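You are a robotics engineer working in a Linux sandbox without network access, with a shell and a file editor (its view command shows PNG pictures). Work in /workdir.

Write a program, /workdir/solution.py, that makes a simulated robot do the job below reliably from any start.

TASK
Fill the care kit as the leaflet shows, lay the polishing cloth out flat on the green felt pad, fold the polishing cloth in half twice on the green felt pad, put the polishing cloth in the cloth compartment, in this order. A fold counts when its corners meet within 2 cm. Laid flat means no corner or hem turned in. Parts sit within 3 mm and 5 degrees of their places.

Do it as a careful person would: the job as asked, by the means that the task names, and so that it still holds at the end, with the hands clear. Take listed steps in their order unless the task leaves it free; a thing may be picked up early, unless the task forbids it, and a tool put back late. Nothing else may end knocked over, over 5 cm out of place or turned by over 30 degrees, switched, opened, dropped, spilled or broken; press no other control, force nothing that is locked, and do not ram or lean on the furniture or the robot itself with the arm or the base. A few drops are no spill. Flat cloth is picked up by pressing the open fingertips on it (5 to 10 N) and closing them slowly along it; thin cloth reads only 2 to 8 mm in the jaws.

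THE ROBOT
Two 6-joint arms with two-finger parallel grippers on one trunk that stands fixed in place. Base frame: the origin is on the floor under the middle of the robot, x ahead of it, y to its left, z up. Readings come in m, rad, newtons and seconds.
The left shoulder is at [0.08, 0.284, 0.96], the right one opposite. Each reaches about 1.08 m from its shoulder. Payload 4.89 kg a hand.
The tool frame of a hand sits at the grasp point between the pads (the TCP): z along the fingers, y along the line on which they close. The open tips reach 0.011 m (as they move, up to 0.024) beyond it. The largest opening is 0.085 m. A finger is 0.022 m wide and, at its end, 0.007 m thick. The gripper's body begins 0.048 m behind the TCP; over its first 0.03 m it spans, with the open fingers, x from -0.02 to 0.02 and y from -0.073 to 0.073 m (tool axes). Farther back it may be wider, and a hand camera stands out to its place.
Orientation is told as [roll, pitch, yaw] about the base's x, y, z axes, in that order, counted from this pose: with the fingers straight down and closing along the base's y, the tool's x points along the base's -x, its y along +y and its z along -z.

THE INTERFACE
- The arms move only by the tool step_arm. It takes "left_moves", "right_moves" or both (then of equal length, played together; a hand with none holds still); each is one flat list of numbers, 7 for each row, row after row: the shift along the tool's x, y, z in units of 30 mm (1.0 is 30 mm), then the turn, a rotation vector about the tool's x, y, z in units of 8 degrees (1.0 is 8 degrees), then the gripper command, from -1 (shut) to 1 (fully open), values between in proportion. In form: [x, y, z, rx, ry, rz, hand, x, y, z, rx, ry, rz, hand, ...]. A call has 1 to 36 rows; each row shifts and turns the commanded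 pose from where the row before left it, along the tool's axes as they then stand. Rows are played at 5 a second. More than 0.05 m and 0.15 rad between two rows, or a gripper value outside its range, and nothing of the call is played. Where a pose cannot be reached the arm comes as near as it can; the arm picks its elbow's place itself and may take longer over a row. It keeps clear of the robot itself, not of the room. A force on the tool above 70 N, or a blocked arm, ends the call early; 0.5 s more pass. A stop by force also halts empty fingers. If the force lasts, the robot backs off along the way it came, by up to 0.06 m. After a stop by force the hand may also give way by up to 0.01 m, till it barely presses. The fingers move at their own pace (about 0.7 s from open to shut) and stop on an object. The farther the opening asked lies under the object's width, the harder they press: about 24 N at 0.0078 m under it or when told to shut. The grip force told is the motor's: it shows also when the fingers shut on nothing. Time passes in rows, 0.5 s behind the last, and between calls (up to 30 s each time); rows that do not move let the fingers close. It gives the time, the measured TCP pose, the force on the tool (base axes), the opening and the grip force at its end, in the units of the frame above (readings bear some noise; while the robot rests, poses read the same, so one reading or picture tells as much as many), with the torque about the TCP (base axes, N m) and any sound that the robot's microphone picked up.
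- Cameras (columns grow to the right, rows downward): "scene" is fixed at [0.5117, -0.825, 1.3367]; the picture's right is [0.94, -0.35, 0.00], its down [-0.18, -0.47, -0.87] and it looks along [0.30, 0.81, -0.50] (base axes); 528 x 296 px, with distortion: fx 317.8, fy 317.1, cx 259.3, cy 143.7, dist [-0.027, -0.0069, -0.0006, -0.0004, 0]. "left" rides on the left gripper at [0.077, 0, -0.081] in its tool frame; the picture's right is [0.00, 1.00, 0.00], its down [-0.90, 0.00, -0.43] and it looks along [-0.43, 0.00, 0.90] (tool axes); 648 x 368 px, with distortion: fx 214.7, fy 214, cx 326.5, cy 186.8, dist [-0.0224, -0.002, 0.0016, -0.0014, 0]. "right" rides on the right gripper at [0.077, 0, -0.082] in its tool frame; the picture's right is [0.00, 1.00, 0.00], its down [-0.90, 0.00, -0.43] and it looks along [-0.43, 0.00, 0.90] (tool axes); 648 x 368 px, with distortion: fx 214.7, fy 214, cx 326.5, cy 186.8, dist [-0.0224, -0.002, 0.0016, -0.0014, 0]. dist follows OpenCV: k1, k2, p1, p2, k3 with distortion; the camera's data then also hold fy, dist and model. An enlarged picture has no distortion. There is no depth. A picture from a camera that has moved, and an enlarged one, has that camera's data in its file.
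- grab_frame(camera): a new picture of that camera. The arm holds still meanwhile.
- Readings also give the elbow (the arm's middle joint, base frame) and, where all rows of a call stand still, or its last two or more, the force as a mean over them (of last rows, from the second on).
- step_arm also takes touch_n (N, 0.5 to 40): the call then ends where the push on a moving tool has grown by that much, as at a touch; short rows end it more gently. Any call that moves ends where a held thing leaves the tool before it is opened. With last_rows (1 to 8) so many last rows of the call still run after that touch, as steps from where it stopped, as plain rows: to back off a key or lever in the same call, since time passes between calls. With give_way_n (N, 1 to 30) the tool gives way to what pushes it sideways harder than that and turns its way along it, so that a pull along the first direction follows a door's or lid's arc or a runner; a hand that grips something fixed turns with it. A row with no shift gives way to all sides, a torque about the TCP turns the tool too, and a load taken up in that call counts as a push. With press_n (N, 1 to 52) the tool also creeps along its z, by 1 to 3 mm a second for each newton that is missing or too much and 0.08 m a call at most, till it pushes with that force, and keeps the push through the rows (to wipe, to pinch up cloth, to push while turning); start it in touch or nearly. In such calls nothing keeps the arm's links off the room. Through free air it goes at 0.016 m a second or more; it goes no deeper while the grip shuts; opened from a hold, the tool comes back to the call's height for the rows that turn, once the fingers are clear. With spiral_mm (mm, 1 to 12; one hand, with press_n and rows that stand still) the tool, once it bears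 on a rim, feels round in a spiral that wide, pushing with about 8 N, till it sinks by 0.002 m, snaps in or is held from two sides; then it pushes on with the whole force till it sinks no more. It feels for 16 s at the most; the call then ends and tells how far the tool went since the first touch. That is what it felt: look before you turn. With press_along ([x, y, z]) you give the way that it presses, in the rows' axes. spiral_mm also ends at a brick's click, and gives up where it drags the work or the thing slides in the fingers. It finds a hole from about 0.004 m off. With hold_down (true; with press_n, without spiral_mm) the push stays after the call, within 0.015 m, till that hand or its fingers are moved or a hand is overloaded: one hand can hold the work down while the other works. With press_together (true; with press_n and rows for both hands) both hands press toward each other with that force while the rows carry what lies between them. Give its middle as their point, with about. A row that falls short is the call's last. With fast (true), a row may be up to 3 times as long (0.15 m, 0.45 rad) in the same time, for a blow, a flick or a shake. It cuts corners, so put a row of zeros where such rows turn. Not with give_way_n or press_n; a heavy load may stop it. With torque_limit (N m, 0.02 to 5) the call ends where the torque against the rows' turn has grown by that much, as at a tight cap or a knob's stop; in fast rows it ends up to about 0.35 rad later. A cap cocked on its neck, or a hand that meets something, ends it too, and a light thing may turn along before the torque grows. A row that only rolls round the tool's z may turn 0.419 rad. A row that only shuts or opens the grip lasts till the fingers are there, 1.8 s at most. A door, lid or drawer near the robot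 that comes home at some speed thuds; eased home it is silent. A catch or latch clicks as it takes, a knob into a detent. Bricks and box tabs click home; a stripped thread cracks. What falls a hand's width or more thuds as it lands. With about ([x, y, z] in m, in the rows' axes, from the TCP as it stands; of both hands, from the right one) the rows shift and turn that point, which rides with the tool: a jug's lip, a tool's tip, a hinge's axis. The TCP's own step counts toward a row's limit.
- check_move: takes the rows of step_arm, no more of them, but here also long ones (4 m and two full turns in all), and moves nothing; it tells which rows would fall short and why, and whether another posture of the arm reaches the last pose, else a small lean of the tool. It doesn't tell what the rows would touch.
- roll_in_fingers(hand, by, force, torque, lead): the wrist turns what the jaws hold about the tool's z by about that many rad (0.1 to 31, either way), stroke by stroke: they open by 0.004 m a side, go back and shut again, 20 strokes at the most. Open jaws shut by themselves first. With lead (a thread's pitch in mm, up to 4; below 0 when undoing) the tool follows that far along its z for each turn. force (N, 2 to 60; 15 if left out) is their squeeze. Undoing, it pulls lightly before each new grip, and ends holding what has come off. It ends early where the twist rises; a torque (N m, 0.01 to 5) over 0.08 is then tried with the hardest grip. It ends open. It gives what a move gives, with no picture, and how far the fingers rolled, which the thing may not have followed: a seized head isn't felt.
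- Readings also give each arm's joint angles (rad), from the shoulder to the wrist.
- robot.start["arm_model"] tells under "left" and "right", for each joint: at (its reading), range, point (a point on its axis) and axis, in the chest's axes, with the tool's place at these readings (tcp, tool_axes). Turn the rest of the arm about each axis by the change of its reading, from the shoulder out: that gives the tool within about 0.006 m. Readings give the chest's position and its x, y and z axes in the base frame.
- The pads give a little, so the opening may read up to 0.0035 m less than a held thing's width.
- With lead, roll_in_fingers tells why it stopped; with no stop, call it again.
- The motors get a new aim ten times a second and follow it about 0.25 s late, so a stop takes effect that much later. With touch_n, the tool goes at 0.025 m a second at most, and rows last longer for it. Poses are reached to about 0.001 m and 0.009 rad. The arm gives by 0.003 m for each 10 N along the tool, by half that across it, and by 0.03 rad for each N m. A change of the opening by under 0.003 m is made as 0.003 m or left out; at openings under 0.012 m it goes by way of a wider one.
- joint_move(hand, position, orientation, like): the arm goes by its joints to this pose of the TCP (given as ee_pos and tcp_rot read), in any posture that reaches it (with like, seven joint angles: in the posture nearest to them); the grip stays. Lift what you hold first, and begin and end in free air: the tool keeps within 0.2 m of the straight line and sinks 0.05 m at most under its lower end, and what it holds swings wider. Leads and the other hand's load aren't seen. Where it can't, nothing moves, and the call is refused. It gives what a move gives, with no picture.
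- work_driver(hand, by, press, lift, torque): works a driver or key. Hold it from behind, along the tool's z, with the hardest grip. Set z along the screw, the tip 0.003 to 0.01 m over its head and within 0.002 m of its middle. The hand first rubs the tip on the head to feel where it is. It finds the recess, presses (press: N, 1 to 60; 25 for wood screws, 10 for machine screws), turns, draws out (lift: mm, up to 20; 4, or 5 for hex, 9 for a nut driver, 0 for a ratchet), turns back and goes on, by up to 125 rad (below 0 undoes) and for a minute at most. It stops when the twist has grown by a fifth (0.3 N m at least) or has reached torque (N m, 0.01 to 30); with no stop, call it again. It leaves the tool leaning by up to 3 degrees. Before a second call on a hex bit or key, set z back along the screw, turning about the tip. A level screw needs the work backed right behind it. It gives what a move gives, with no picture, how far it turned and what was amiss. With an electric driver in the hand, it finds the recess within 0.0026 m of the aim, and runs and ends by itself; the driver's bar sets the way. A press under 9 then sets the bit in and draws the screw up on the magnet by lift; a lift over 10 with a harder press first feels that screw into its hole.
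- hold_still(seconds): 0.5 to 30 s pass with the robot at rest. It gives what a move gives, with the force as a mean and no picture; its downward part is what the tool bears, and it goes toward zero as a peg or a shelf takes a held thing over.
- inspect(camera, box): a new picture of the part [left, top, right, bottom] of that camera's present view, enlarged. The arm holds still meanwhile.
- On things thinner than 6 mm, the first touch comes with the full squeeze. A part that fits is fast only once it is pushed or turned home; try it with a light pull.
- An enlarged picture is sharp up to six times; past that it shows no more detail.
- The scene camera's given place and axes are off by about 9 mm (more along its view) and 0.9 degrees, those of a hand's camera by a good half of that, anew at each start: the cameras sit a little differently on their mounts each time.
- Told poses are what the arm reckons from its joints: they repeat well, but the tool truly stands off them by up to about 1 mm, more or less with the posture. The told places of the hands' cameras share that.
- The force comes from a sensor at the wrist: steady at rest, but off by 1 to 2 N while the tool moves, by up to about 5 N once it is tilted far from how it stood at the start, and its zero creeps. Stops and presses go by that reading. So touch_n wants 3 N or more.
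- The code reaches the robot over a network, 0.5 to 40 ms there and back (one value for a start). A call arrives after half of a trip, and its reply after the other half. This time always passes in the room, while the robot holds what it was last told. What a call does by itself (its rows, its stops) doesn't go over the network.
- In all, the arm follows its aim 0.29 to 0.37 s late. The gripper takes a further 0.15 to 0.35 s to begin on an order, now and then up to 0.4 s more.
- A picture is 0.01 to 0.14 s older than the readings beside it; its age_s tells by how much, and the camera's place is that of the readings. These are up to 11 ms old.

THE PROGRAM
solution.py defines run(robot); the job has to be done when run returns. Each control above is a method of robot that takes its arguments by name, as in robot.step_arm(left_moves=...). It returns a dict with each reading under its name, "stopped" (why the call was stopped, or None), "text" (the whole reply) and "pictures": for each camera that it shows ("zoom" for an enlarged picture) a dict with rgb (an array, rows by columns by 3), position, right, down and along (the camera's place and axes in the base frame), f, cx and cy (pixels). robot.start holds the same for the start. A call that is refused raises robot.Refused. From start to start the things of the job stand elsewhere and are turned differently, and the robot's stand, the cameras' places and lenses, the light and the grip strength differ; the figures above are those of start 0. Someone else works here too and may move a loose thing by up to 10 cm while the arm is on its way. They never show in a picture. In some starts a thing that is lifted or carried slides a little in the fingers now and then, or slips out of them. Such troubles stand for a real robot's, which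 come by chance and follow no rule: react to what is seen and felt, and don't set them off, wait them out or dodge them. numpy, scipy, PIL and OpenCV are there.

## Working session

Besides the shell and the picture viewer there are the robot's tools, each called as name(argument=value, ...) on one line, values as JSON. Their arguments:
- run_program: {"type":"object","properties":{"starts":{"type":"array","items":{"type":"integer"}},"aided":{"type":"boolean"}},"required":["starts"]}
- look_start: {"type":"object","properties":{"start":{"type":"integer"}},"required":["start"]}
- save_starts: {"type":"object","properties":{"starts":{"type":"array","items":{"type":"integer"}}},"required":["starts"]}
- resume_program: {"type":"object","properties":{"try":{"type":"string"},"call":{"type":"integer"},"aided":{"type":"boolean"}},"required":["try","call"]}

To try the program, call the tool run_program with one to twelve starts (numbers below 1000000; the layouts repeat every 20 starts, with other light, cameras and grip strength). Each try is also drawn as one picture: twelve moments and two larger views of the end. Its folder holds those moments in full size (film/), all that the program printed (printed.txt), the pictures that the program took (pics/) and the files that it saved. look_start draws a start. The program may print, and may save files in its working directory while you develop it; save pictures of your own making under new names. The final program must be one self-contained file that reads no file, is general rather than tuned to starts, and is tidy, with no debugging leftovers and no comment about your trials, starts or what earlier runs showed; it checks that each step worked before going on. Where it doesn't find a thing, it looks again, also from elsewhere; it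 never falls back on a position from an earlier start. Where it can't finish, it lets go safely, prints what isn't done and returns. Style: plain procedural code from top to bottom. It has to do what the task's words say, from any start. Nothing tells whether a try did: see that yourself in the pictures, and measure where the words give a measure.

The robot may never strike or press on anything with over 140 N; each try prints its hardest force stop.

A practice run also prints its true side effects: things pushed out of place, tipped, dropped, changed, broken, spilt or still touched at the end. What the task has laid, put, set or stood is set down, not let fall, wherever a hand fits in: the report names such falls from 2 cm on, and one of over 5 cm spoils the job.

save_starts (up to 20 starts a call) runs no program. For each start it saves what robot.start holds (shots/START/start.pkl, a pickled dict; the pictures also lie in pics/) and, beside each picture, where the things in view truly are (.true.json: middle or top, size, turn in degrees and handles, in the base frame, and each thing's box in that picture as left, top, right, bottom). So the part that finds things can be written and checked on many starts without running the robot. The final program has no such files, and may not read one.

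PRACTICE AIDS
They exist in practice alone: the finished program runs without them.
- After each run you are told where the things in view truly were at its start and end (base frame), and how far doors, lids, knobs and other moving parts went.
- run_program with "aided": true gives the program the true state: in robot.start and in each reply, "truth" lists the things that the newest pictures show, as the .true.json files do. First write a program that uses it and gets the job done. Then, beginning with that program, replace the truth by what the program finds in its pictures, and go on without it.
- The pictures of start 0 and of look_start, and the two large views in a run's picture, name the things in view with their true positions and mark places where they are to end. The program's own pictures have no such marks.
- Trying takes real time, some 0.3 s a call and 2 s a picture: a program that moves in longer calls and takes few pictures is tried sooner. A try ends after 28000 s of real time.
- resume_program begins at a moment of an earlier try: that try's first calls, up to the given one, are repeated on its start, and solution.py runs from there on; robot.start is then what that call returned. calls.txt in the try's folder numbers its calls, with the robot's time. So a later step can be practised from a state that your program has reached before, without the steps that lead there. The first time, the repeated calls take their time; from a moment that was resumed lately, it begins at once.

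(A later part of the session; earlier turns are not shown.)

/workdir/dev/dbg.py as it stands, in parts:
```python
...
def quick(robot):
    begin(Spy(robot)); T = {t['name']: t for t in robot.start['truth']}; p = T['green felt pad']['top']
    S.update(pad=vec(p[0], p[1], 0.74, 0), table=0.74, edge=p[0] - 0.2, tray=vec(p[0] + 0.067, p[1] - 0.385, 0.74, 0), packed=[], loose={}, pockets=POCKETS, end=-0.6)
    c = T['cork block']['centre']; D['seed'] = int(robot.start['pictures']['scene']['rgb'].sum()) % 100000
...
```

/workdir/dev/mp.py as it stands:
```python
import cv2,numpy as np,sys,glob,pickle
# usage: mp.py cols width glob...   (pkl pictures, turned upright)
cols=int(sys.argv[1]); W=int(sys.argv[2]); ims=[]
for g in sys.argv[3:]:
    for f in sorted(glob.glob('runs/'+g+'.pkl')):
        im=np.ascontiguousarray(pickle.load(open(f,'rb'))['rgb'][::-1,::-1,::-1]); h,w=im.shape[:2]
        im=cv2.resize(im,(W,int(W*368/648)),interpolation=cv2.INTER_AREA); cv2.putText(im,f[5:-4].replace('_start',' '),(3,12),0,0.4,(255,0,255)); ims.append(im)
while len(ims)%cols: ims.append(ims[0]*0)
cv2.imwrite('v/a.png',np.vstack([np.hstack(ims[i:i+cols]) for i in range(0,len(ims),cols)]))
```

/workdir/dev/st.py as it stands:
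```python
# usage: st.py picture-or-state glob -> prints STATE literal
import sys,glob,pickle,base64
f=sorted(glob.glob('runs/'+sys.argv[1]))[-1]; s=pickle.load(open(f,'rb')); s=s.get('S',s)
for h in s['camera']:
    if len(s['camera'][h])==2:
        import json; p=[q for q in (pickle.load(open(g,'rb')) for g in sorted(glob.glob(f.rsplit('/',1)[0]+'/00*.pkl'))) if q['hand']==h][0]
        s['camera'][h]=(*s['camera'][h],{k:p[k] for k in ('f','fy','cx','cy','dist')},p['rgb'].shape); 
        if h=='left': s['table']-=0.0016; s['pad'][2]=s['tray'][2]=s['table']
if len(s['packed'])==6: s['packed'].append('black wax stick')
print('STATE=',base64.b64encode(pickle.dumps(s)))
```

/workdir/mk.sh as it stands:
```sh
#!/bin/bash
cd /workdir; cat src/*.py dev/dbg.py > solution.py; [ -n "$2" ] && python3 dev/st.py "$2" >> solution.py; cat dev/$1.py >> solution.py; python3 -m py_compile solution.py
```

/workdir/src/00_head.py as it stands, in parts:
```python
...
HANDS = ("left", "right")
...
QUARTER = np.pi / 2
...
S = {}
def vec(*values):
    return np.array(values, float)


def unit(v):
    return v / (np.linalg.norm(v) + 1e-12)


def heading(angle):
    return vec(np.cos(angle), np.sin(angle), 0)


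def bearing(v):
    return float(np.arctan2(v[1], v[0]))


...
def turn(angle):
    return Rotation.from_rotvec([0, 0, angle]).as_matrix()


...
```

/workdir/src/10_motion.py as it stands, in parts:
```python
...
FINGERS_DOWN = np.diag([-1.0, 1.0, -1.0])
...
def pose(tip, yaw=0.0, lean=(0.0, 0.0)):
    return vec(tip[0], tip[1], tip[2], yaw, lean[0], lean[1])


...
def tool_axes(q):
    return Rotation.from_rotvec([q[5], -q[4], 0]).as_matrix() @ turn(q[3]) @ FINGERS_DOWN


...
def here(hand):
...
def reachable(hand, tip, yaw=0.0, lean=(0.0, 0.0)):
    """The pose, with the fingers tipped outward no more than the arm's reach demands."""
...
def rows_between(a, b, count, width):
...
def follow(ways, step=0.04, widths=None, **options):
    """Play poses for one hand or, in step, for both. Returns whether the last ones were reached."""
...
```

run_program(starts=[14,11,1,3], aided=true)

```text
start 14: the program ran to its end; ended at 140 s after 56 calls; force stops 0; side effects: none; picture: runs/040_start14/film.png
truly, at the start (base frame, m): cork block middle [0.66, -0.125, 0.755], turned 68.0 degrees; wax tin middle [0.701, -0.293, 0.756], turned 47.0 degrees; wax brush middle [0.713, -0.377, 0.77], turned -84.0 degrees; oil bottle middle [0.769, -0.482, 0.786], turned -110.0 degrees; yellow wax stick middle [0.635, -0.289, 0.771], turned 92.0 degrees; red wax stick middle [0.773, -0.532, 0.771], turned 103.0 degrees; black wax stick middle [0.706, -0.501, 0.771], turned 132.0 degrees; polishing cloth middle [0.752, 0.403, 0.755], its own corners [[0.633, 0.423, 0.743], [0.657, 0.356, 0.751], [0.837, 0.411, 0.741], [0.787, 0.506, 0.745]], 30% lying open; green felt pad top [0.795, 0.115, 0.743], turned -90.0 degrees; cloth compartment top [0.862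, -0.2, 0.746], turned -90.0 degrees; care kit tray middle [0.862, -0.27, 0.757], turned -90.0 degrees
truly, at the end (base frame, m): cork block middle [0.66, -0.125, 0.755], turned 68.0 degrees; wax tin middle [0.701, -0.293, 0.756], turned 47.0 degrees; wax brush middle [0.713, -0.377, 0.77], turned -84.0 degrees; oil bottle middle [0.769, -0.482, 0.786], turned -110.0 degrees; yellow wax stick middle [0.635, -0.289, 0.771], turned 92.0 degrees; red wax stick middle [0.773, -0.532, 0.771], turned 103.0 degrees; black wax stick middle [0.706, -0.501, 0.771], turned 132.0 degrees; polishing cloth middle [0.802, 0.169, 0.748], its own corners [[0.841, 0.245, 0.744], [0.86, 0.251, 0.747], [0.86, 0.251, 0.746], [0.849, 0.247, 0.744]], 26% lying open; green felt pad top [0.795, 0.115, 0.743], turned -90.0 degrees; cloth compartment top [0.862, -0.2, 0.746], turned -90.0 degrees; care kit tray middle [0.862, -0.27, 0.757], turned -90.0 degrees
24.5 45
err [[-3.0, 3.0], [1.0, -1.0], [4.0, 1.0], [8.0, -1.0]] ([[0.949, 0.239, 0.744], [0.927, -0.039, 0.758], [0.652, -0.006, 0.744], [0.664, 0.275, 0.744]], 0.758, 0.91)
   pinch left near 130 far 134 w 0.0019
   pinch right near 131 far 123 w 0.0059
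fold1 True
{'far': [9.0, -1.0], 'near': [2.0, 6.0], 'flap': [-282.0, -8.0], 'gaps': [9, 13, 281, 284, 290, 292], 'top': 0.755, 'open': 0.5}
fold2 True
{'far': [8.0, -0.0], 'near': [0.0, 0.0], 'flap': [20.0, 1.0], 'gaps': [1, 8, 12, 12, 20, 20], 'top': 0.774, 'open': 0.26}
140.4 449

start 11: the program ran to its end; ended at 163 s after 73 calls; force stops 0; side effects: none; picture: runs/040_start11/film.png
truly, at the start (base frame, m): cork block middle [0.687, -0.068, 0.755], turned -80.0 degrees; wax tin middle [0.674, -0.245, 0.756], turned -44.0 degrees; wax brush middle [0.73, -0.421, 0.77], turned -133.0 degrees; oil bottle middle [0.691, -0.147, 0.786], turned -55.0 degrees; yellow wax stick middle [0.627, -0.153, 0.771], turned -46.0 degrees; red wax stick middle [0.636, -0.349, 0.771], turned -123.0 degrees; black wax stick middle [0.728, -0.326, 0.771], turned -25.0 degrees; polishing cloth middle [0.772, 0.597, 0.755], its own corners [[0.661, 0.58, 0.741], [0.707, 0.512, 0.748], [0.853, 0.634, 0.741], [0.731, 0.681, 0.741]], 33% lying open; green felt pad top [0.795, 0.215, 0.743], turned -90.0 degrees; cloth compartment top [0.862, -0.1, 0.746], turned -90.0 degrees; care kit tray middle [0.862, -0.17, 0.757], turned -90.0 degrees
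truly, at the end (base frame, m): cork block middle [0.687, -0.068, 0.755], turned -80.0 degrees; wax tin middle [0.674, -0.245, 0.756], turned -44.0 degrees; wax brush middle [0.73, -0.421, 0.77], turned -133.0 degrees; oil bottle middle [0.691, -0.147, 0.786], turned -55.0 degrees; yellow wax stick middle [0.627, -0.153, 0.771], turned -46.0 degrees; red wax stick middle [0.636, -0.349, 0.771], turned -123.0 degrees; black wax stick middle [0.728, -0.326, 0.771], turned -25.0 degrees; polishing cloth middle [0.803, 0.184, 0.747], its own corners [[0.845, 0.261, 0.744], [0.858, 0.267, 0.749], [0.86, 0.27, 0.744], [0.849, 0.262, 0.745]], 26% lying open; green felt pad top [0.795, 0.215, 0.743], turned -90.0 degrees; cloth compartment top [0.862, -0.1, 0.746], turned -90.0 degrees; care kit tray middle [0.862, -0.17, 0.757], turned -90.0 degrees; leaflet middle [1.125, -0.057, 0.873], turned -104.0 degrees
25.2 46
err [[-3.0, -1.0], [1.0, -1.0], [3.0, 1.0], [-1.0, 3.0]] ([[0.929, 0.349, 0.744], [0.927, 0.062, 0.745], [0.633, 0.072, 0.744], [0.644, 0.363, 0.744]], 0.755, 0.95)
   pinch left near 130 far 133 w 0.002
   pinch right near 133 far 129 w 0.002
fold1 True
{'far': [3.0, 1.0], 'near': [-1.0, 5.0], 'flap': [-289.0, 0.0], 'gaps': [4, 11, 289, 290, 293, 293], 'top': 0.752, 'open': 0.51}
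fold2 True
{'far': [4.0, -0.0], 'near': [3.0, 2.0], 'flap': [14.0, 2.0], 'gaps': [4, 6, 11, 14, 15, 17], 'top': 0.772, 'open': 0.26}
163.1 465

start 1: the program crashed; ended at 18 s after 11 calls; force stops 0; side effects: none; picture: runs/040_start1/film.png
truly, at the start (base frame, m): cork block middle [0.743, -0.076, 0.755], turned -88.0 degrees; wax tin middle [0.747, -0.001, 0.756], turned 93.0 degrees; wax brush middle [0.668, -0.162, 0.77], turned -174.0 degrees; oil bottle middle [0.734, -0.317, 0.786], turned 154.0 degrees; yellow wax stick middle [0.839, -0.391, 0.771], turned 150.0 degrees; red wax stick middle [0.675, -0.275, 0.771], turned -86.0 degrees; black wax stick middle [0.673, -0.094, 0.771], turned -63.0 degrees; polishing cloth middle [0.89, 0.503, 0.758], its own corners [[0.814, 0.563, 0.756], [0.79, 0.495, 0.749], [0.984, 0.458, 0.741], [0.955, 0.592, 0.741]], 27% lying open; green felt pad top [0.845, 0.215, 0.743], turned -90.0 degrees; cloth compartment top [0.912, -0.1, 0.746], turned -90.0 degrees
truly, at the end (base frame, m): cork block middle [0.743, -0.076, 0.755], turned -88.0 degrees; wax tin middle [0.747, -0.001, 0.756], turned 93.0 degrees; wax brush middle [0.668, -0.162, 0.77], turned -174.0 degrees; oil bottle middle [0.734, -0.317, 0.786], turned 154.0 degrees; yellow wax stick middle [0.839, -0.391, 0.771], turned 150.0 degrees; red wax stick middle [0.675, -0.275, 0.771], turned -86.0 degrees; black wax stick middle [0.673, -0.094, 0.771], turned -63.0 degrees; polishing cloth middle [0.89, 0.503, 0.758], its own corners [[0.814, 0.563, 0.756], [0.79, 0.495, 0.749], [0.984, 0.458, 0.741], [0.955, 0.592, 0.741]], 27% lying open; green felt pad top [0.845, 0.215, 0.743], turned -90.0 degrees; cloth compartment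 top [0.912, -0.1, 0.746], turned -90.0 degrees; care kit tray middle [0.912, -0.17, 0.757], turned -90.0 degrees
Traceback (most recent call last):
  File "solution.py", line 1386, in run
    begin(Spy(robot)); survey(); print(S['now']['t'], round(time.time() - D['t0']))
                       ~~~~~~^^
  File "solution.py", line 1332, in wrapped
    out = f(*a, **k)
  File "solution.py", line 748, in survey
    S["tray"] = sight_tray(S["pad"][:3] + (0.05, -0.4, 0))
                ~~~~~~~~~~^^^^^^^^^^^^^^^^^^^^^^^^^^^^^^^^
  File "solution.py", line 718, in sight_tray
    raise Stuck("the tray was not found")
<run_path>.Stuck: the tray was not found

start 3: the program ran to its end; ended at 151 s after 64 calls; force stops 0; side effects: none; picture: runs/040_start3/film.png
truly, at the start (base frame, m): cork block middle [0.653, -0.134, 0.755], turned -90.0 degrees; wax tin middle [0.653, -0.056, 0.756], turned 169.0 degrees; wax brush middle [0.694, -0.377, 0.77], turned 8.0 degrees; oil bottle middle [0.668, -0.221, 0.786], turned -110.0 degrees; yellow wax stick middle [0.636, -0.363, 0.771], turned -131.0 degrees; red wax stick middle [0.735, -0.537, 0.771], turned -172.0 degrees; black wax stick middle [0.673, -0.459, 0.771], turned -133.0 degrees; polishing cloth middle [0.787, 0.511, 0.757], its own corners [[0.694, 0.546, 0.741], [0.695, 0.467, 0.749], [0.872, 0.515, 0.741], [0.86, 0.607, 0.743]], 28% lying open; green felt pad top [0.795, 0.165, 0.743], turned -90.0 degrees; cloth compartment top [0.862, -0.15, 0.746], turned -90.0 degrees; care kit tray middle [0.862, -0.22, 0.757], turned -90.0 degrees
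truly, at the end (base frame, m): cork block middle [0.653, -0.134, 0.755], turned -90.0 degrees; wax tin middle [0.653, -0.056, 0.756], turned 169.0 degrees; wax brush middle [0.694, -0.377, 0.77], turned 8.0 degrees; oil bottle middle [0.668, -0.221, 0.786], turned -110.0 degrees; yellow wax stick middle [0.636, -0.363, 0.771], turned -131.0 degrees; red wax stick middle [0.735, -0.537, 0.771], turned -172.0 degrees; black wax stick middle [0.673, -0.459, 0.771], turned -133.0 degrees; polishing cloth middle [0.804, 0.164, 0.749], its own corners [[0.849, 0.247, 0.744], [0.858, 0.25, 0.749], [0.8, 0.118, 0.745], [0.854, 0.251, 0.744]], 25% lying open; green felt pad top [0.795, 0.165, 0.743], turned -90.0 degrees; cloth compartment top [0.862, -0.15, 0.746], turned -90.0 degrees; care kit tray middle [0.862, -0.22, 0.757], turned -90.0 degrees
25.6 46
err [[-2.0, -2.0], [2.0, -1.0], [3.0, 1.0], [6.0, -2.0]] ([[0.94, 0.297, 0.744], [0.928, 0.015, 0.756], [0.652, 0.027, 0.744], [0.65, 0.32, 0.744]], 0.756, 0.93)
   pinch left near 131 far 134 w 0.0022
   pinch right near 131 far 129 w 0.0022
fold1 True
{'far': [6.0, 3.0], 'near': [2.0, 7.0], 'flap': [-290.0, -4.0], 'gaps': [6, 9, 288, 290, 294, 296], 'top': 0.757, 'open': 0.5}
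fold2 True
{'far': [6.0, 3.0], 'near': [-90.0, -113.0], 'flap': [9.0, 1.0], 'gaps': [6, 6, 11, 138, 144, 144], 'top': 0.766, 'open': 0.25}
150.9 439
```

```bash
cd /workdir; ls runs/040_start1 runs/040_start3 | head -50; python3 dev/mp.py 3 620 '040_start1/00[2-4]*' '040_start3/01[6-9]*' '040_start3/02*' '040_start14/01[6-9]*'  '040_start11/02*'; grep -A14 "STATE strip" runs/040_start3/log.txt | cut -c1-200
```

```text
runs/040_start1:
001_survey.pkl
002_sight_tray.pkl
003_sight_tray.pkl
004_sight_tray.pkl
calls.txt
film
film.png
log.txt
pics
printed.txt
solution.py

runs/040_start3:
001_survey.pkl
002_sight_tray.pkl
003_survey.pkl
004_survey.pkl
005_survey.pkl
006_survey.pkl
007_survey.pkl
008_survey.pkl
009_sight_cloth.pkl
010_look_down.pkl
011_wing_spans.pkl
012_look_down.pkl
013_look_down.pkl
014_spy_pinch.pkl
015_spy_pinch.pkl
016_look_down.pkl
017_look_down.pkl
calls.txt
film
film.png
flat.state
log.txt
packet.state
pics
printed.txt
solution.py
strip.state
survey.state
STATE strip 56
#57 t=135.8 fold_again l q=[0.5258, 0.1053, 0.7276, -1.3072, 1.2972, 0.363] F=[-0.3, -1.1, 1.4] w=0.0644  
#58 t=137.5 fold_again l q=[0.5874, 0.1184, 0.7269, -1.2974, 1.3035, 0.3627] F=[0.2, -1.3, 0.6] w=0.0644  
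#59 t=139.5 fold_again l q=[0.584, 0.1195, 0.7468, -1.2976, 1.302, 0.3605] F=[0.4, -0.6, 0.5] w=0.0014  
#60 t=145.1 fold_again l q=[0.8651, 0.1964, 0.757, -1.302, -0.0009, -0.0044] F=[-0.4, 0.1, -0.3] w=0.0014  
#61 t=146.8 let_go/set_grip l q=[0.8651, 0.1965, 0.757, -1.302, 0.0021, 0.0037] F=[0.0, 0.1, -0.1] w=0.0407  
#62 t=148.2 fold_again/let_go l q=[0.8658, 0.1967, 0.8513, -1.302, 0.0024, 0.0027] F=[-0.1, 0.4, -0.5] w=0.0407  
#63 t=150.9 sight_packet/look_down l q=[0.8032, 0.1507, 0.9585, -0.0, -0.002, 0.002] F=[-0.4, -0.5, -0.7] w=0.0  
#64 PIC 017_look_down left
   cloth ([[0.849, 0.247, 0.744], [0.858, 0.25, 0.749], [0.8, 0.118, 0.745], [0.854, 0.251, 0.744]], 0.766, 0.25) [6, 6, 11, 138, 144, 144]
STATE packet 64
```

View /workdir/v/a.png

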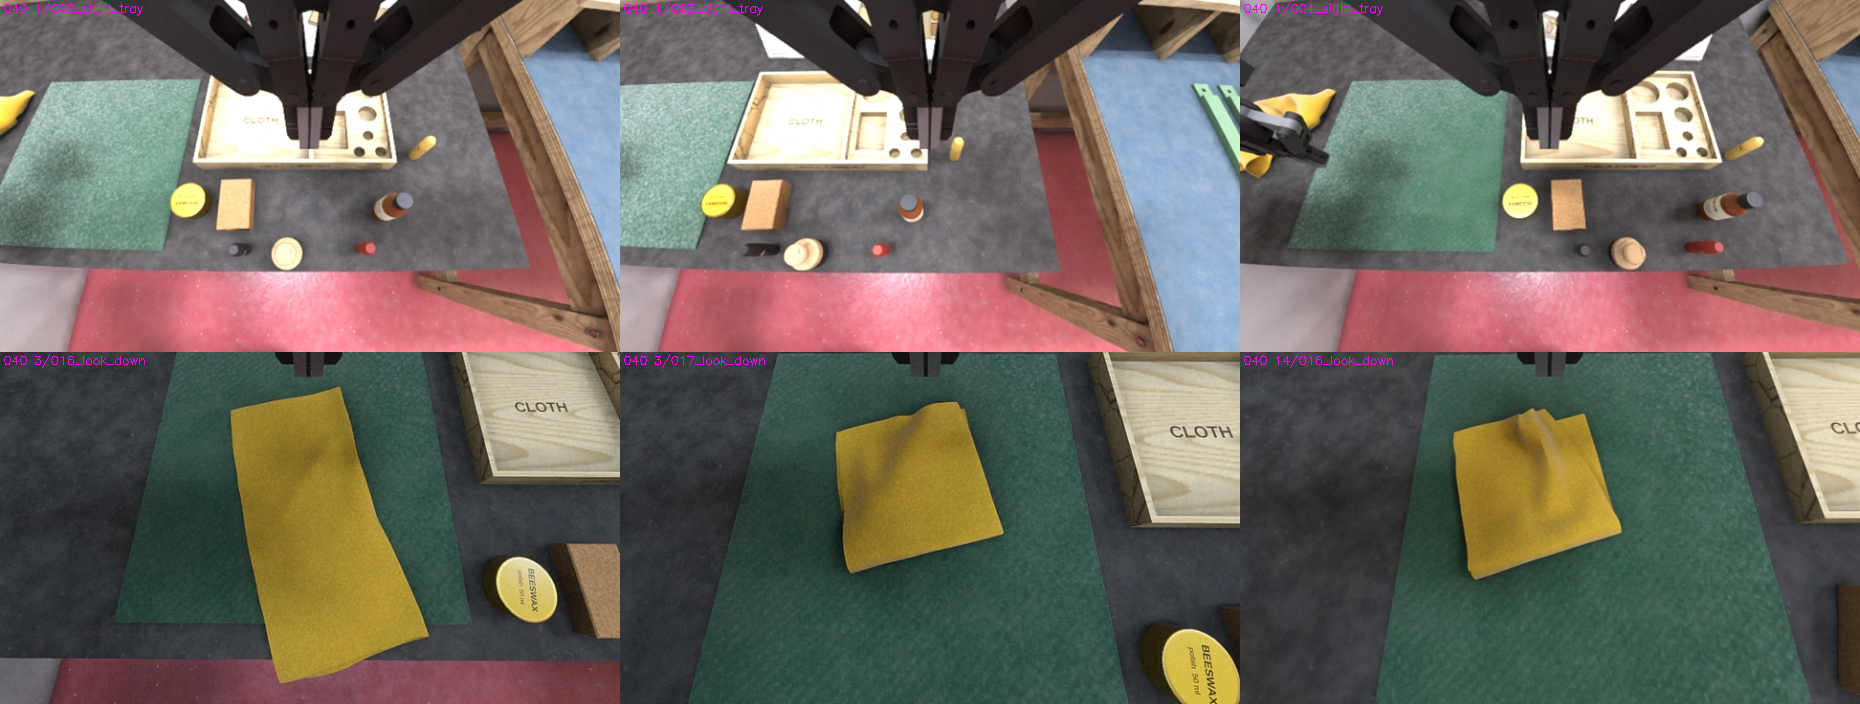

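```bash
cd /workdir && for d in 039_start1 039_start14 039_start11 039_start19; do echo == $d; grep -B1 -A22 "STATE packet" runs/$d/log.txt | cut -c1-170; done; ls runs | tail -22
```

```text
== 039_start1
   cloth ([[0.923, 0.266, 0.747], [0.926, 0.264, 0.748], [0.895, 0.263, 0.744], [0.904, 0.262, 0.744]], 0.774, 0.27) [4, 9, 20, 22, 28, 31]
STATE packet 45
#46 t=135.7 park l q=[0.6444, 0.5754, 0.9904, 0.002, 0.0, -0.005] F=[1.1, -0.5, -0.2] w=0.0  
   corners [[0.928, 0.259], [0.772, 0.235], [0.803, 0.091], [0.931, 0.113]] blunt 0.017 area 0.278
#47 t=140.7 stow_cloth r q=[0.787, 0.1615, 0.7561, 1.779, 0.5958, 0.1259] F=[-0.9, -1.1, -0.6] w=0.0339  
#48 t=142.2 stow_cloth r q=[0.8053, 0.1671, 0.7571, 1.7892, 0.6, 0.1255] F=[-1.5, -1.0, -0.6] w=0.0339  
#49 t=144.0 stow_cloth r q=[0.8129, 0.1687, 0.7547, 1.7748, 0.5958, 0.1309] F=[-1.4, -1.1, -0.3] w=0.0041  
#50 t=147.0 stow_cloth r q=[0.8808, 0.1843, 0.9445, 1.7853, 0.4839, 0.3076] F=[-1.2, -1.4, -1.5] w=0.0041  
#51 t=150.3 stow_cloth r q=[0.992, -0.0994, 0.9574, 1.577, 0.4269, 0.1068] F=[-1.2, -0.8, -1.1] w=0.0041  
#52 t=154.9 stow_cloth r q=[0.8438, -0.0988, 0.759, 1.567, 0.0, 0.007] F=[0.7, 0.1, 0.9] w=0.0041  
#53 t=156.3 let_go/set_grip r q=[0.8438, -0.099, 0.7588, 1.567, -0.003, 0.002] F=[0.2, 0.2, 0.1] w=0.018  
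#54 t=157.8 stow_cloth/let_go r q=[0.8438, -0.099, 0.853, 1.567, -0.003, 0.002] F=[0.1, -0.2, -0.5] w=0.018  
#55 t=161.0 look_down r q=[0.9215, -0.1003, 0.9399, -0.0019, 0.1662, 0.0601] F=[-0.3, -0.4, -1.0] w=0.0  
#56 PIC 010_look_down right
== 039_start14
   cloth ([[0.861, 0.235, 0.744], [0.864, 0.253, 0.753], [0.882, 0.258, 0.744], [0.846, 0.263, 0.744]], 0.782, 0.27) [20, 21, 22, 31, 32, 36]
STATE packet 47
#48 t=132.0 park l q=[0.5957, 0.4754, 0.9888, -0.005, 0.004, -0.005] F=[0.2, -0.4, 0.2] w=0.0  
   corners [[0.882, 0.248], [0.734, 0.224], [0.769, 0.092], [0.896, 0.106]] blunt 0.027 area 0.252
#49 t=137.1 stow_cloth r q=[0.7528, 0.1468, 0.7569, 1.8316, 0.5909, 0.1555] F=[0.2, 0.3, 1.1] w=0.0341  
#50 t=138.5 stow_cloth r q=[0.7696, 0.1515, 0.7562, 1.8296, 0.5893, 0.1538] F=[0.4, -0.1, 1.3] w=0.0341  
#51 t=140.4 stow_cloth r q=[0.7776, 0.1545, 0.7543, 1.8274, 0.5925, 0.161] F=[-0.2, -0.4, 1.1] w=0.004  
#52 t=143.6 stow_cloth r q=[0.8454, 0.1723, 0.9441, 1.8329, 0.355, 0.2208] F=[-0.2, -0.6, -0.1] w=0.004  
#53 t=147.5 stow_cloth r q=[0.9398, -0.1998, 0.9571, 1.5651, 0.1591, 0.0101] F=[-0.2, 0.5, 0.1] w=0.0037  
#54 t=152.2 stow_cloth r q=[0.7937, -0.2003, 0.7595, 1.572, -0.004, -0.0] F=[0.5, -0.1, 1.5] w=0.0043  
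#55 t=153.8 let_go/set_grip r q=[0.7936, -0.2005, 0.7593, 1.572, -0.004, -0.0] F=[0.1, 0.3, 0.3] w=0.0183  
#56 t=155.3 stow_cloth/let_go r q=[0.7935, -0.2007, 0.854, 1.572, -0.004, -0.0] F=[-0.3, 0.4, -0.1] w=0.0183  
#57 t=158.4 look_down r q=[0.8714, -0.2001, 0.9395, -0.0, 0.0, 0.002] F=[0.2, 0.6, -0.1] w=0.0  
#58 PIC 010_look_down right
== 039_start11
   cloth ([[0.856, 0.264, 0.744], [0.849, 0.263, 0.747], [0.875, 0.238, 0.747], [0.839, 0.263, 0.744]], 0.775, 0.26) [8, 10, 17, 32, 36, 44]
STATE packet 64
#65 t=154.1 park l q=[0.5958, 0.5747, 0.989, -0.003, -0.005, -0.002] F=[-0.3, 0.1, -0.2] w=0.0  
   corners [[0.849, 0.263], [0.71, 0.243], [0.736, 0.11], [0.877, 0.127]] blunt 0.019 area 0.251
#66 t=159.0 stow_cloth r q=[0.7219, 0.1722, 0.7567, 1.761, 0.5961, 0.1148] F=[-0.9, -0.9, 1.7] w=0.034  
#67 t=160.6 stow_cloth r q=[0.742, 0.1759, 0.7568, 1.772, 0.6026, 0.1229] F=[-3.0, -0.8, 3.2] w=0.034  
#68 t=163.2 stow_cloth r q=[0.751, 0.1775, 0.7557, 1.7604, 0.6065, 0.1185] F=[1.1, -1.6, 4.2] w=0.0032  
#69 t=166.2 stow_cloth r q=[0.8207, 0.1909, 0.9432, 1.766, 0.3269, 0.2063] F=[-0.7, -0.4, 0.2] w=0.0027  
#70 t=169.4 stow_cloth r q=[0.9404, -0.1004, 0.9557, 1.5686, 0.2509, 0.051] F=[-0.8, 0.0, -0.4] w=0.0027  
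#71 t=174.0 stow_cloth r q=[0.7931, -0.0995, 0.7598, 1.571, -0.0, 0.005] F=[0.5, 0.0, 2.6] w=0.0027  
#72 t=175.4 let_go/set_grip r q=[0.793, -0.0995, 0.7587, 1.571, -0.0, 0.005] F=[0.6, 0.3, 0.9] w=0.0176  
#73 t=176.8 stow_cloth/let_go r q=[0.7934, -0.0994, 0.8541, 1.571, -0.0, 0.005] F=[-1.0, 0.5, -0.1] w=0.0176  
#74 t=179.8 look_down r q=[0.8724, -0.1007, 0.9389, -0.004, 0.016, 0.0019] F=[-0.9, 0.8, 0.0] w=0.0  
#75 PIC 012_look_down right
== 039_start19
   cloth ([[0.901, 0.248, 0.744], [0.898, 0.248, 0.754], [0.904, 0.249, 0.745], [0.9, 0.249, 0.744]], 0.759, 0.26) [1, 3, 4, 10, 10, 11]
STATE packet 60
#61 t=147.3 park l q=[0.6448, 0.5233, 0.9908, -0.002, -0.003, -0.003] F=[0.3, 0.4, 0.3] w=0.0  
   corners [[0.896, 0.244], [0.762, 0.211], [0.799, 0.075], [0.93, 0.109]] blunt 0.018 area 0.241
#62 t=152.4 stow_cloth r q=[0.7792, 0.143, 0.7565, 1.834, 0.5861, 0.1579] F=[-0.2, 0.7, 1.5] w=0.0337  
#63 t=153.9 stow_cloth r q=[0.7975, 0.1473, 0.7565, 1.834, 0.5832, 0.1571] F=[-3.3, -0.7, 2.2] w=0.034  
#64 t=155.8 stow_cloth r q=[0.806, 0.1504, 0.7533, 1.834, 0.5996, 0.1616] F=[-1.3, 0.2, 0.1] w=0.0104  
#65 t=159.9 look_down r q=[0.9237, -0.1501, 0.9396, 0.0067, 0.1098, 0.0316] F=[-0.6, 0.3, 0.0] w=0.0076  
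#66 PIC 012_look_down right
033_start30
033_start31
033_start32
033_start33
034_start40
034_start51
035_start40
036_start3
036_start4
036_start6
036_start9
037_start3
038_start0
038_start9
039_start1
039_start11
039_start14
039_start19
040_start1
040_start11
040_start14
040_start3
```

```bash
cd /workdir && for d in 038_start9 039_start1 039_start14 039_start11 039_start19; do echo == $d; cat runs/$d/printed.txt | cut -c1-220; done; python3 dev/mp.py 3 620 '039_start1/009*' '039_start1/010*' '039_start14/010*' '039_start11/012*' '039_start19/011*' '040_start11/01[89]*'
```

```text
== 038_start9
fold1 True
([[0.566, 0.137, 0.722], [0.566, 0.128, 0.714], [0.839, 0.206, 0.744], [0.843, 0.21, 0.745]], 0.759, 0.49) [6, 12, 282, 286, 287, 291]
fold2 True
([[0.848, 0.209, 0.746], [0.846, 0.206, 0.753], [0.839, 0.206, 0.744], [0.843, 0.21, 0.745]], 0.779, 0.26) [5, 6, 8, 9, 10, 11]
stow True
([[0.941, -0.175, 0.748], [0.94, -0.182, 0.755], [0.92, -0.174, 0.747], [0.926, -0.175, 0.748]], 0.765, 0.27) [6, 10, 15, 17, 21, 23]
181.3 631
== 039_start1
fold1 True
([[0.62, 0.19, 0.735], [0.619, 0.181, 0.723], [0.895, 0.263, 0.744], [0.905, 0.263, 0.744]], 0.756, 0.5) [10, 15, 285, 289, 294, 298]
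fold2 True
([[0.923, 0.266, 0.747], [0.926, 0.264, 0.748], [0.895, 0.263, 0.744], [0.904, 0.262, 0.744]], 0.774, 0.27) [4, 9, 20, 22, 28, 31]
stow True
([[0.981, -0.027, 0.747], [0.976, -0.026, 0.75], [0.928, -0.009, 0.747], [0.962, -0.021, 0.748]], 0.768, 0.27) [6, 15, 20, 36, 51, 56]
161.0 509
== 039_start14
fold1 True
([[0.861, 0.235, 0.744], [0.58, 0.176, 0.733], [0.567, 0.176, 0.734], [0.847, 0.263, 0.744]], 0.757, 0.52) [13, 31, 281, 287, 293, 300]
fold2 True
([[0.861, 0.235, 0.744], [0.864, 0.253, 0.753], [0.882, 0.258, 0.744], [0.846, 0.263, 0.744]], 0.782, 0.27) [20, 21, 22, 31, 32, 36]
stow True
([[0.902, -0.149, 0.746], [0.915, -0.138, 0.765], [0.929, -0.14, 0.762], [0.912, -0.137, 0.758]], 0.775, 0.25) [8, 14, 18, 20, 26, 33]
158.4 400
== 039_start11
fold1 True
([[0.858, 0.264, 0.744], [0.571, 0.204, 0.73], [0.564, 0.171, 0.728], [0.84, 0.263, 0.744]], 0.759, 0.53) [18, 34, 276, 291, 294, 309]
fold2 True
([[0.856, 0.264, 0.744], [0.849, 0.263, 0.747], [0.875, 0.238, 0.747], [0.839, 0.263, 0.744]], 0.775, 0.26) [8, 10, 17, 32, 36, 44]
stow True
([[0.911, -0.028, 0.747], [0.891, -0.027, 0.748], [0.914, -0.054, 0.749], [0.9, -0.032, 0.748]], 0.778, 0.25) [10, 12, 20, 26, 26, 35]
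179.8 468
== 039_start19
fold1 True
([[0.902, 0.248, 0.744], [0.621, 0.172, 0.726], [0.616, 0.174, 0.733], [0.902, 0.249, 0.744]], 0.753, 0.51) [1, 9, 292, 292, 296, 296]
fold2 True
([[0.901, 0.248, 0.744], [0.898, 0.248, 0.754], [0.904, 0.249, 0.745], [0.9, 0.249, 0.744]], 0.759, 0.26) [1, 3, 4, 10, 10, 11]
stow False
([[0.921, -0.114, 0.806], [0.987, -0.154, 0.822], [0.968, -0.148, 0.746], [0.972, -0.142, 0.75]], 0.961, 0.11) [8, 75, 79, 79, 81, 83]
159.9 421
```

View /workdir/v/a.png

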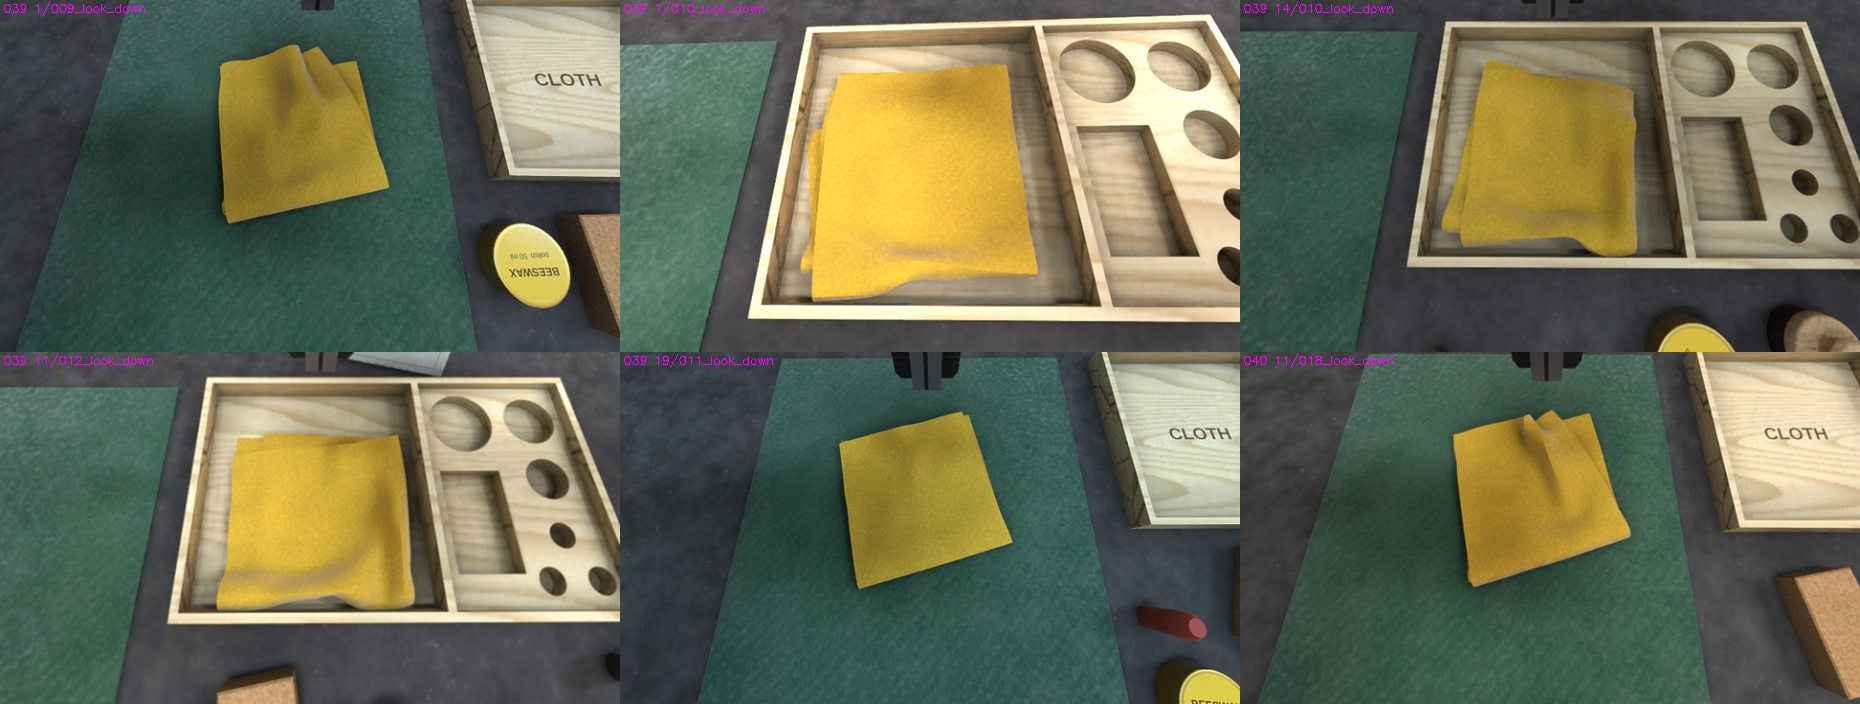

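```bash
cd /workdir && cat dev/r_chk.py; cat > dev/r_chk.py <<'EOF'
def chk(tag, *targets):
    rows = {h: [] for h in HANDS}; last = {h: here(h) for h in HANDS}
    for t in targets:
        for h in HANDS:
            rows[h] += rows_between(last[h], t[h], 4, 0); last[h] = t[h]
    r = S['robot'].r.check_move(**{h + '_moves': sum(rows[h], []) for h in HANDS})
    print(tag, r['text'][:230].replace('\n', ' '))
def lay(x, y, skew, rl, rr, z=0.752):
    a = heading(skew); c = heading(skew + QUARTER)
    return dict(right=reachable('right', vec(x, y, z), skew, rr * c[:2]), left=reachable('left', vec(x, y, z) + 0.26 * a, skew - np.pi, -rl * c[:2]))
def two(x, y, z, skew, pitch, toe, gap=0.1):
    out = {}
    for h, s in (('left', 1), ('right', -1)):
        a, c = heading(skew), heading(skew + QUARTER)
        R = Rotation.from_rotvec(-pitch * c).as_matrix() @ Rotation.from_rotvec(-s * toe * a).as_matrix() @ turn(skew - s * QUARTER) @ FINGERS_DOWN
        lean = unit(R[:2, 2]) * np.arccos(-R[2, 2]); yaw = bearing((tool_axes(pose((0, 0, 0), 0, lean)) @ FINGERS_DOWN).T @ -R[:, 0])
        out[h] = pose(vec(x, y, z) + s * gap / 2 * c, yaw, lean)
    return out
def run(robot):
    quick(robot); e = S['edge']; print(S['pad'])
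    follow({'left': [pose((0.8, 0.3, 1.0), -1.5)], 'right': [pose((0.65, -0.1, 1.0), 0.3)]}, widths=[0])
    t = lay(e + 0.02, 0.05, 0.26, 0, 0.25, 0.9); follow({h: [t[h]] for h in HANDS})
    for y in (0.0, 0.06, 0.2):
        for skew in (0.17, 0.09, 0):
            for rl, rr in ((0, 0.25), (0, 0.45), (0.25, 0.25), (0.4, 0)):
                chk(f'lay y{y} sk{skew} {rl} {rr}', lay(e, y, skew, rl, rr))
    follow({'left': [pose((0.7, 0.35, 1.0), -1.5)], 'right': [pose((0.6, -0.1, 1.0), 1.5)]}, widths=[0])
    for toe in (0.2, 0.3, 0.4, 0.5):
        for y in (0.1, 0.17):
            chk(f'two start toe{toe} y{y}', two(e - 0.05, y, 0.9, 0.1, 0.7, toe, 0.2), two(e - 0.06, y, 0.73, 0.1, 1.35, toe))
            chk(f'two end toe{toe} y{y}', two(e + 0.1, y, 0.9, 0.1, 0.3, toe, 0.2), two(e + 0.26, y + 0.03, 0.755, 0.1, 0.1, toe))
EOF
./mk.sh r_chk
```

```text
def run(robot):
    quick(robot)
    follow({'left':[pose(vec(0.75,0.3,0.95),-QUARTER)],'right':[pose(vec(0.75,0.0,0.95),QUARTER)]},0.048,widths=[0])
    def chk(ql,qr):
        r=robot.check_move(left_moves=sum(rows_between(here('left'),ql,2,0),[]),right_moves=sum(rows_between(here('right'),qr,2,0),[]))
        return r['text']
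    first=True
    for px,py in ((0.795,0.065),(0.795,0.215),(0.845,0.065),(0.845,0.215)):
      e=px-0.2; yc=np.clip(0.15,py-0.055,py+0.055)
      for al in (10,20):
        a=np.radians(al); u=heading(a); v=heading(a+QUARTER)
        for rl,rr in ((0.2,0),(0.2,0.25),(0.35,0),(0.35,0.25),(0.5,0.0)):
          out=[]
          for back,z in ((0.17,0.17),(0.17,0.13),(0,0.01)):
            PR=vec(e+0.016,yc-0.1,0.743+z)+back*v
            qr=pose(PR,a,(rl*u+rr*v)[:2]); ql=reachable('left',PR+0.26*u,a-np.pi)
            t=chk(ql,qr)
            if first: print(t); first=False
            out.append(('MEET' if 'meet' in t else 'short' if 'short' in t else 'ok')+f"({np.linalg.norm(ql[4:]):.2f},{stretch('right',qr):.2f})")
          print(px,py,al,rl,rr,out)
```

run_program(starts=[3,2], aided=true)

```text
start 3: the program ran to its end; ended at 10 s after 55 calls; force stops 0; side effects: none; picture: runs/041_start3/film.png
truly, at the start (base frame, m): cork block middle [0.653, -0.134, 0.755], turned -90.0 degrees; wax tin middle [0.653, -0.056, 0.756], turned 169.0 degrees; wax brush middle [0.694, -0.377, 0.77], turned 8.0 degrees; oil bottle middle [0.668, -0.221, 0.786], turned -110.0 degrees; yellow wax stick middle [0.636, -0.363, 0.771], turned -131.0 degrees; red wax stick middle [0.735, -0.537, 0.771], turned -172.0 degrees; black wax stick middle [0.673, -0.459, 0.771], turned -133.0 degrees; polishing cloth middle [0.787, 0.511, 0.757], its own corners [[0.694, 0.546, 0.741], [0.695, 0.467, 0.749], [0.872, 0.515, 0.741], [0.86, 0.607, 0.743]], 28% lying open; green felt pad top [0.795, 0.165, 0.743], turned -90.0 degrees; cloth compartment top [0.862, -0.15, 0.746], turned -90.0 degrees; care kit tray middle [0.862, -0.22, 0.757], turned -90.0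 degrees
truly, at the end (base frame, m): cork block middle [0.653, -0.134, 0.755], turned -90.0 degrees; wax tin middle [0.653, -0.056, 0.756], turned 169.0 degrees; wax brush middle [0.694, -0.377, 0.77], turned 8.0 degrees; oil bottle middle [0.668, -0.221, 0.786], turned -110.0 degrees; yellow wax stick middle [0.636, -0.363, 0.771], turned -131.0 degrees; red wax stick middle [0.735, -0.537, 0.771], turned -172.0 degrees; black wax stick middle [0.673, -0.459, 0.771], turned -133.0 degrees; polishing cloth middle [0.787, 0.511, 0.757], its own corners [[0.694, 0.546, 0.741], [0.695, 0.467, 0.749], [0.872, 0.515, 0.741], [0.86, 0.607, 0.743]], 28% lying open; green felt pad top [0.795, 0.165, 0.743], turned -90.0 degrees; cloth compartment top [0.862, -0.15, 0.746], turned -90.0 degrees; care kit tray middle [0.862, -0.22, 0.757], turned -90.0 degrees
d (1 is at the shoulder); short by 0.012 m and 0.035 rad; no clear posture reaches the last pose from here; it does with the tool turned by [0.262, 0.0, 0.0] rad about the
lay y0.2 sk0 0.4 0 left hand would fall short: row 4 (row 4: joint 6 at its end (1 is at the shoulder); short by 0.032 m and 0.087 rad; no clear posture reaches the last pose from here; it does with the tool turned by [0.192, -0.175, 0.07] rad about
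two start toe0.2 y0.1 left hand would fall short: row 8 (row 8: joint 4 at its end (1 is at the shoulder); short by 0.024 m and 0.087 rad; another posture of the arm reaches the last pose)
two end toe0.2 y0.1 every row is in reach
two start toe0.2 y0.17 left hand would fall short: row 7, 8 (row 7: joint 4 at its end (1 is at the shoulder); short by 0.012 m and 0.035 rad; another posture of the arm reaches the last pose)
two end toe0.2 y0.17 right hand would fall short: row 8 (row 8: joint 3 at its end (1 is at the shoulder); short by 0.009 m and 0.017 rad; no clear posture reaches the last pose from here; it does with the tool turned by [0.07, -0.506, -0.105] rad abo
two start toe0.3 y0.1 left hand would fall short: row 8 (row 8: joint 4 at its end (1 is at the shoulder); short by 0.04 m and 0.14 rad; another posture of the arm reaches the last pose)
two end toe0.3 y0.1 every row is in reach
two start toe0.3 y0.17 left hand would fall short: row 7, 8 (row 7: joint 4 at its end (1 is at the shoulder); short by 0.02 m and 0.07 rad; another posture of the arm reaches the last pose)
two end toe0.3 y0.17 every row is in reach
two start toe0.4 y0.1 left hand would fall short: row 7, 8 (row 7: joint 4 at its end (1 is at the shoulder); short by 0.004 m and 0.017 rad; another posture of the arm reaches the last pose)
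two end toe0.4 y0.1 every row is in reach
two start toe0.4 y0.17 left hand would fall short: row 7, 8 (row 7: joint 4 at its end (1 is at the shoulder); short by 0.023 m and 0.087 rad; another posture of the arm reaches the last pose)
two end toe0.4 y0.17 every row is in reach
two start toe0.5 y0.1 left hand would fall short: row 7, 8 (row 7: joint 4 at its end (1 is at the shoulder); short by 0.009 m and 0.035 rad; another posture of the arm reaches the last pose)
two end toe0.5 y0.1 every row is in reach
two start toe0.5 y0.17 left hand would fall short: row 7, 8 (row 7: joint 4 at its end (1 is at the shoulder); short by 0.021 m and 0.07 rad; another posture of the arm reaches the last pose)
two end toe0.5 y0.17 every row is in reach

start 2: the program ran to its end; ended at 10 s after 55 calls; force stops 0; side effects: none; picture: runs/041_start2/film.png
truly, at the start (base frame, m): cork block middle [0.752, -0.131, 0.755], turned -90.0 degrees; wax tin middle [0.757, -0.05, 0.756], turned -58.0 degrees; wax brush middle [0.75, -0.31, 0.77], turned 153.0 degrees; oil bottle middle [0.671, -0.068, 0.786], turned -131.0 degrees; yellow wax stick middle [0.691, -0.425, 0.771], turned 44.0 degrees; red wax stick middle [0.731, -0.386, 0.771], turned -48.0 degrees; black wax stick middle [0.677, -0.156, 0.771], turned 173.0 degrees; polishing cloth middle [0.911, 0.526, 0.759], its own corners [[0.82, 0.546, 0.746], [0.835, 0.468, 0.756], [0.999, 0.542, 0.741], [0.944, 0.636, 0.741]], 26% lying open; green felt pad top [0.845, 0.165, 0.743], turned -90.0 degrees; cloth compartment top [0.912, -0.15, 0.746], turned -90.0 degrees
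truly, at the end (base frame, m): cork block middle [0.752, -0.131, 0.755], turned -90.0 degrees; wax tin middle [0.757, -0.05, 0.756], turned -58.0 degrees; wax brush middle [0.75, -0.31, 0.77], turned 153.0 degrees; oil bottle middle [0.671, -0.068, 0.786], turned -131.0 degrees; yellow wax stick middle [0.691, -0.425, 0.771], turned 44.0 degrees; red wax stick middle [0.731, -0.386, 0.771], turned -48.0 degrees; black wax stick middle [0.677, -0.156, 0.771], turned 173.0 degrees; polishing cloth middle [0.911, 0.526, 0.759], its own corners [[0.82, 0.546, 0.746], [0.835, 0.468, 0.756], [0.999, 0.542, 0.741], [0.944, 0.636, 0.741]], 26% lying open; green felt pad top [0.845, 0.165, 0.743], turned -90.0 degrees; cloth compartment top [0.912, -0.15, 0.746], turned -90.0 degrees; care kit tray middle [0.912, -0.22, 0.757], turned -90.0 degrees
e last pose from here; it does with the tool turned by [0.052, -0.506, -0.105] rad ab
two start toe0.2 y0.17 left hand would fall short: row 8 (row 8: joint 4 at its end (1 is at the shoulder); short by 0.032 m and 0.122 rad; another posture of the arm reaches the last pose)
two end toe0.2 y0.17 right hand would fall short: row 8 (row 8: joint 3 at its end (1 is at the shoulder); short by 0.056 m and 0.035 rad; no clear posture reaches the last pose from here)
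two start toe0.3 y0.1 left hand would fall short: row 8 (row 8: joint 4 at its end (1 is at the shoulder); short by 0.011 m and 0.035 rad; another posture of the arm reaches the last pose)
two end toe0.3 y0.1 right hand would fall short: row 8 (row 8: joint 3 at its end (1 is at the shoulder); short by 0.008 m and 0.0 rad; no clear posture reaches the last pose from here; it does with the tool turned by [0.07, -0.489, -0.157] rad about
two start toe0.3 y0.17 left hand would fall short: row 8 (row 8: joint 4 at its end (1 is at the shoulder); short by 0.036 m and 0.14 rad; another posture of the arm reaches the last pose)
two end toe0.3 y0.17 right hand would fall short: row 8 (row 8: joint 3 at its end (1 is at the shoulder); short by 0.044 m and 0.035 rad; no clear posture reaches the last pose from here)
two start toe0.4 y0.1 left hand would fall short: row 8 (row 8: joint 4 at its end (1 is at the shoulder); short by 0.021 m and 0.07 rad; another posture of the arm reaches the last pose)
two end toe0.4 y0.1 every row is in reach
two start toe0.4 y0.17 left hand would fall short: row 8 (row 8: joint 4 at its end (1 is at the shoulder); short by 0.041 m and 0.14 rad; another posture of the arm reaches the last pose)
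two end toe0.4 y0.17 right hand would fall short: row 8 (row 8: joint 3 at its end (1 is at the shoulder); short by 0.034 m and 0.017 rad; no clear posture reaches the last pose from here)
two start toe0.5 y0.1 left hand would fall short: row 8 (row 8: joint 4 at its end (1 is at the shoulder); short by 0.024 m and 0.087 rad; another posture of the arm reaches the last pose)
two end toe0.5 y0.1 every row is in reach
two start toe0.5 y0.17 left hand would fall short: row 8 (row 8: joint 4 at its end (1 is at the shoulder); short by 0.039 m and 0.14 rad; another posture of the arm reaches the last pose)
two end toe0.5 y0.17 right hand would fall short: row 8 (row 8: joint 3 at its end (1 is at the shoulder); short by 0.026 m and 0.017 rad; no clear posture reaches the last pose from here)
```

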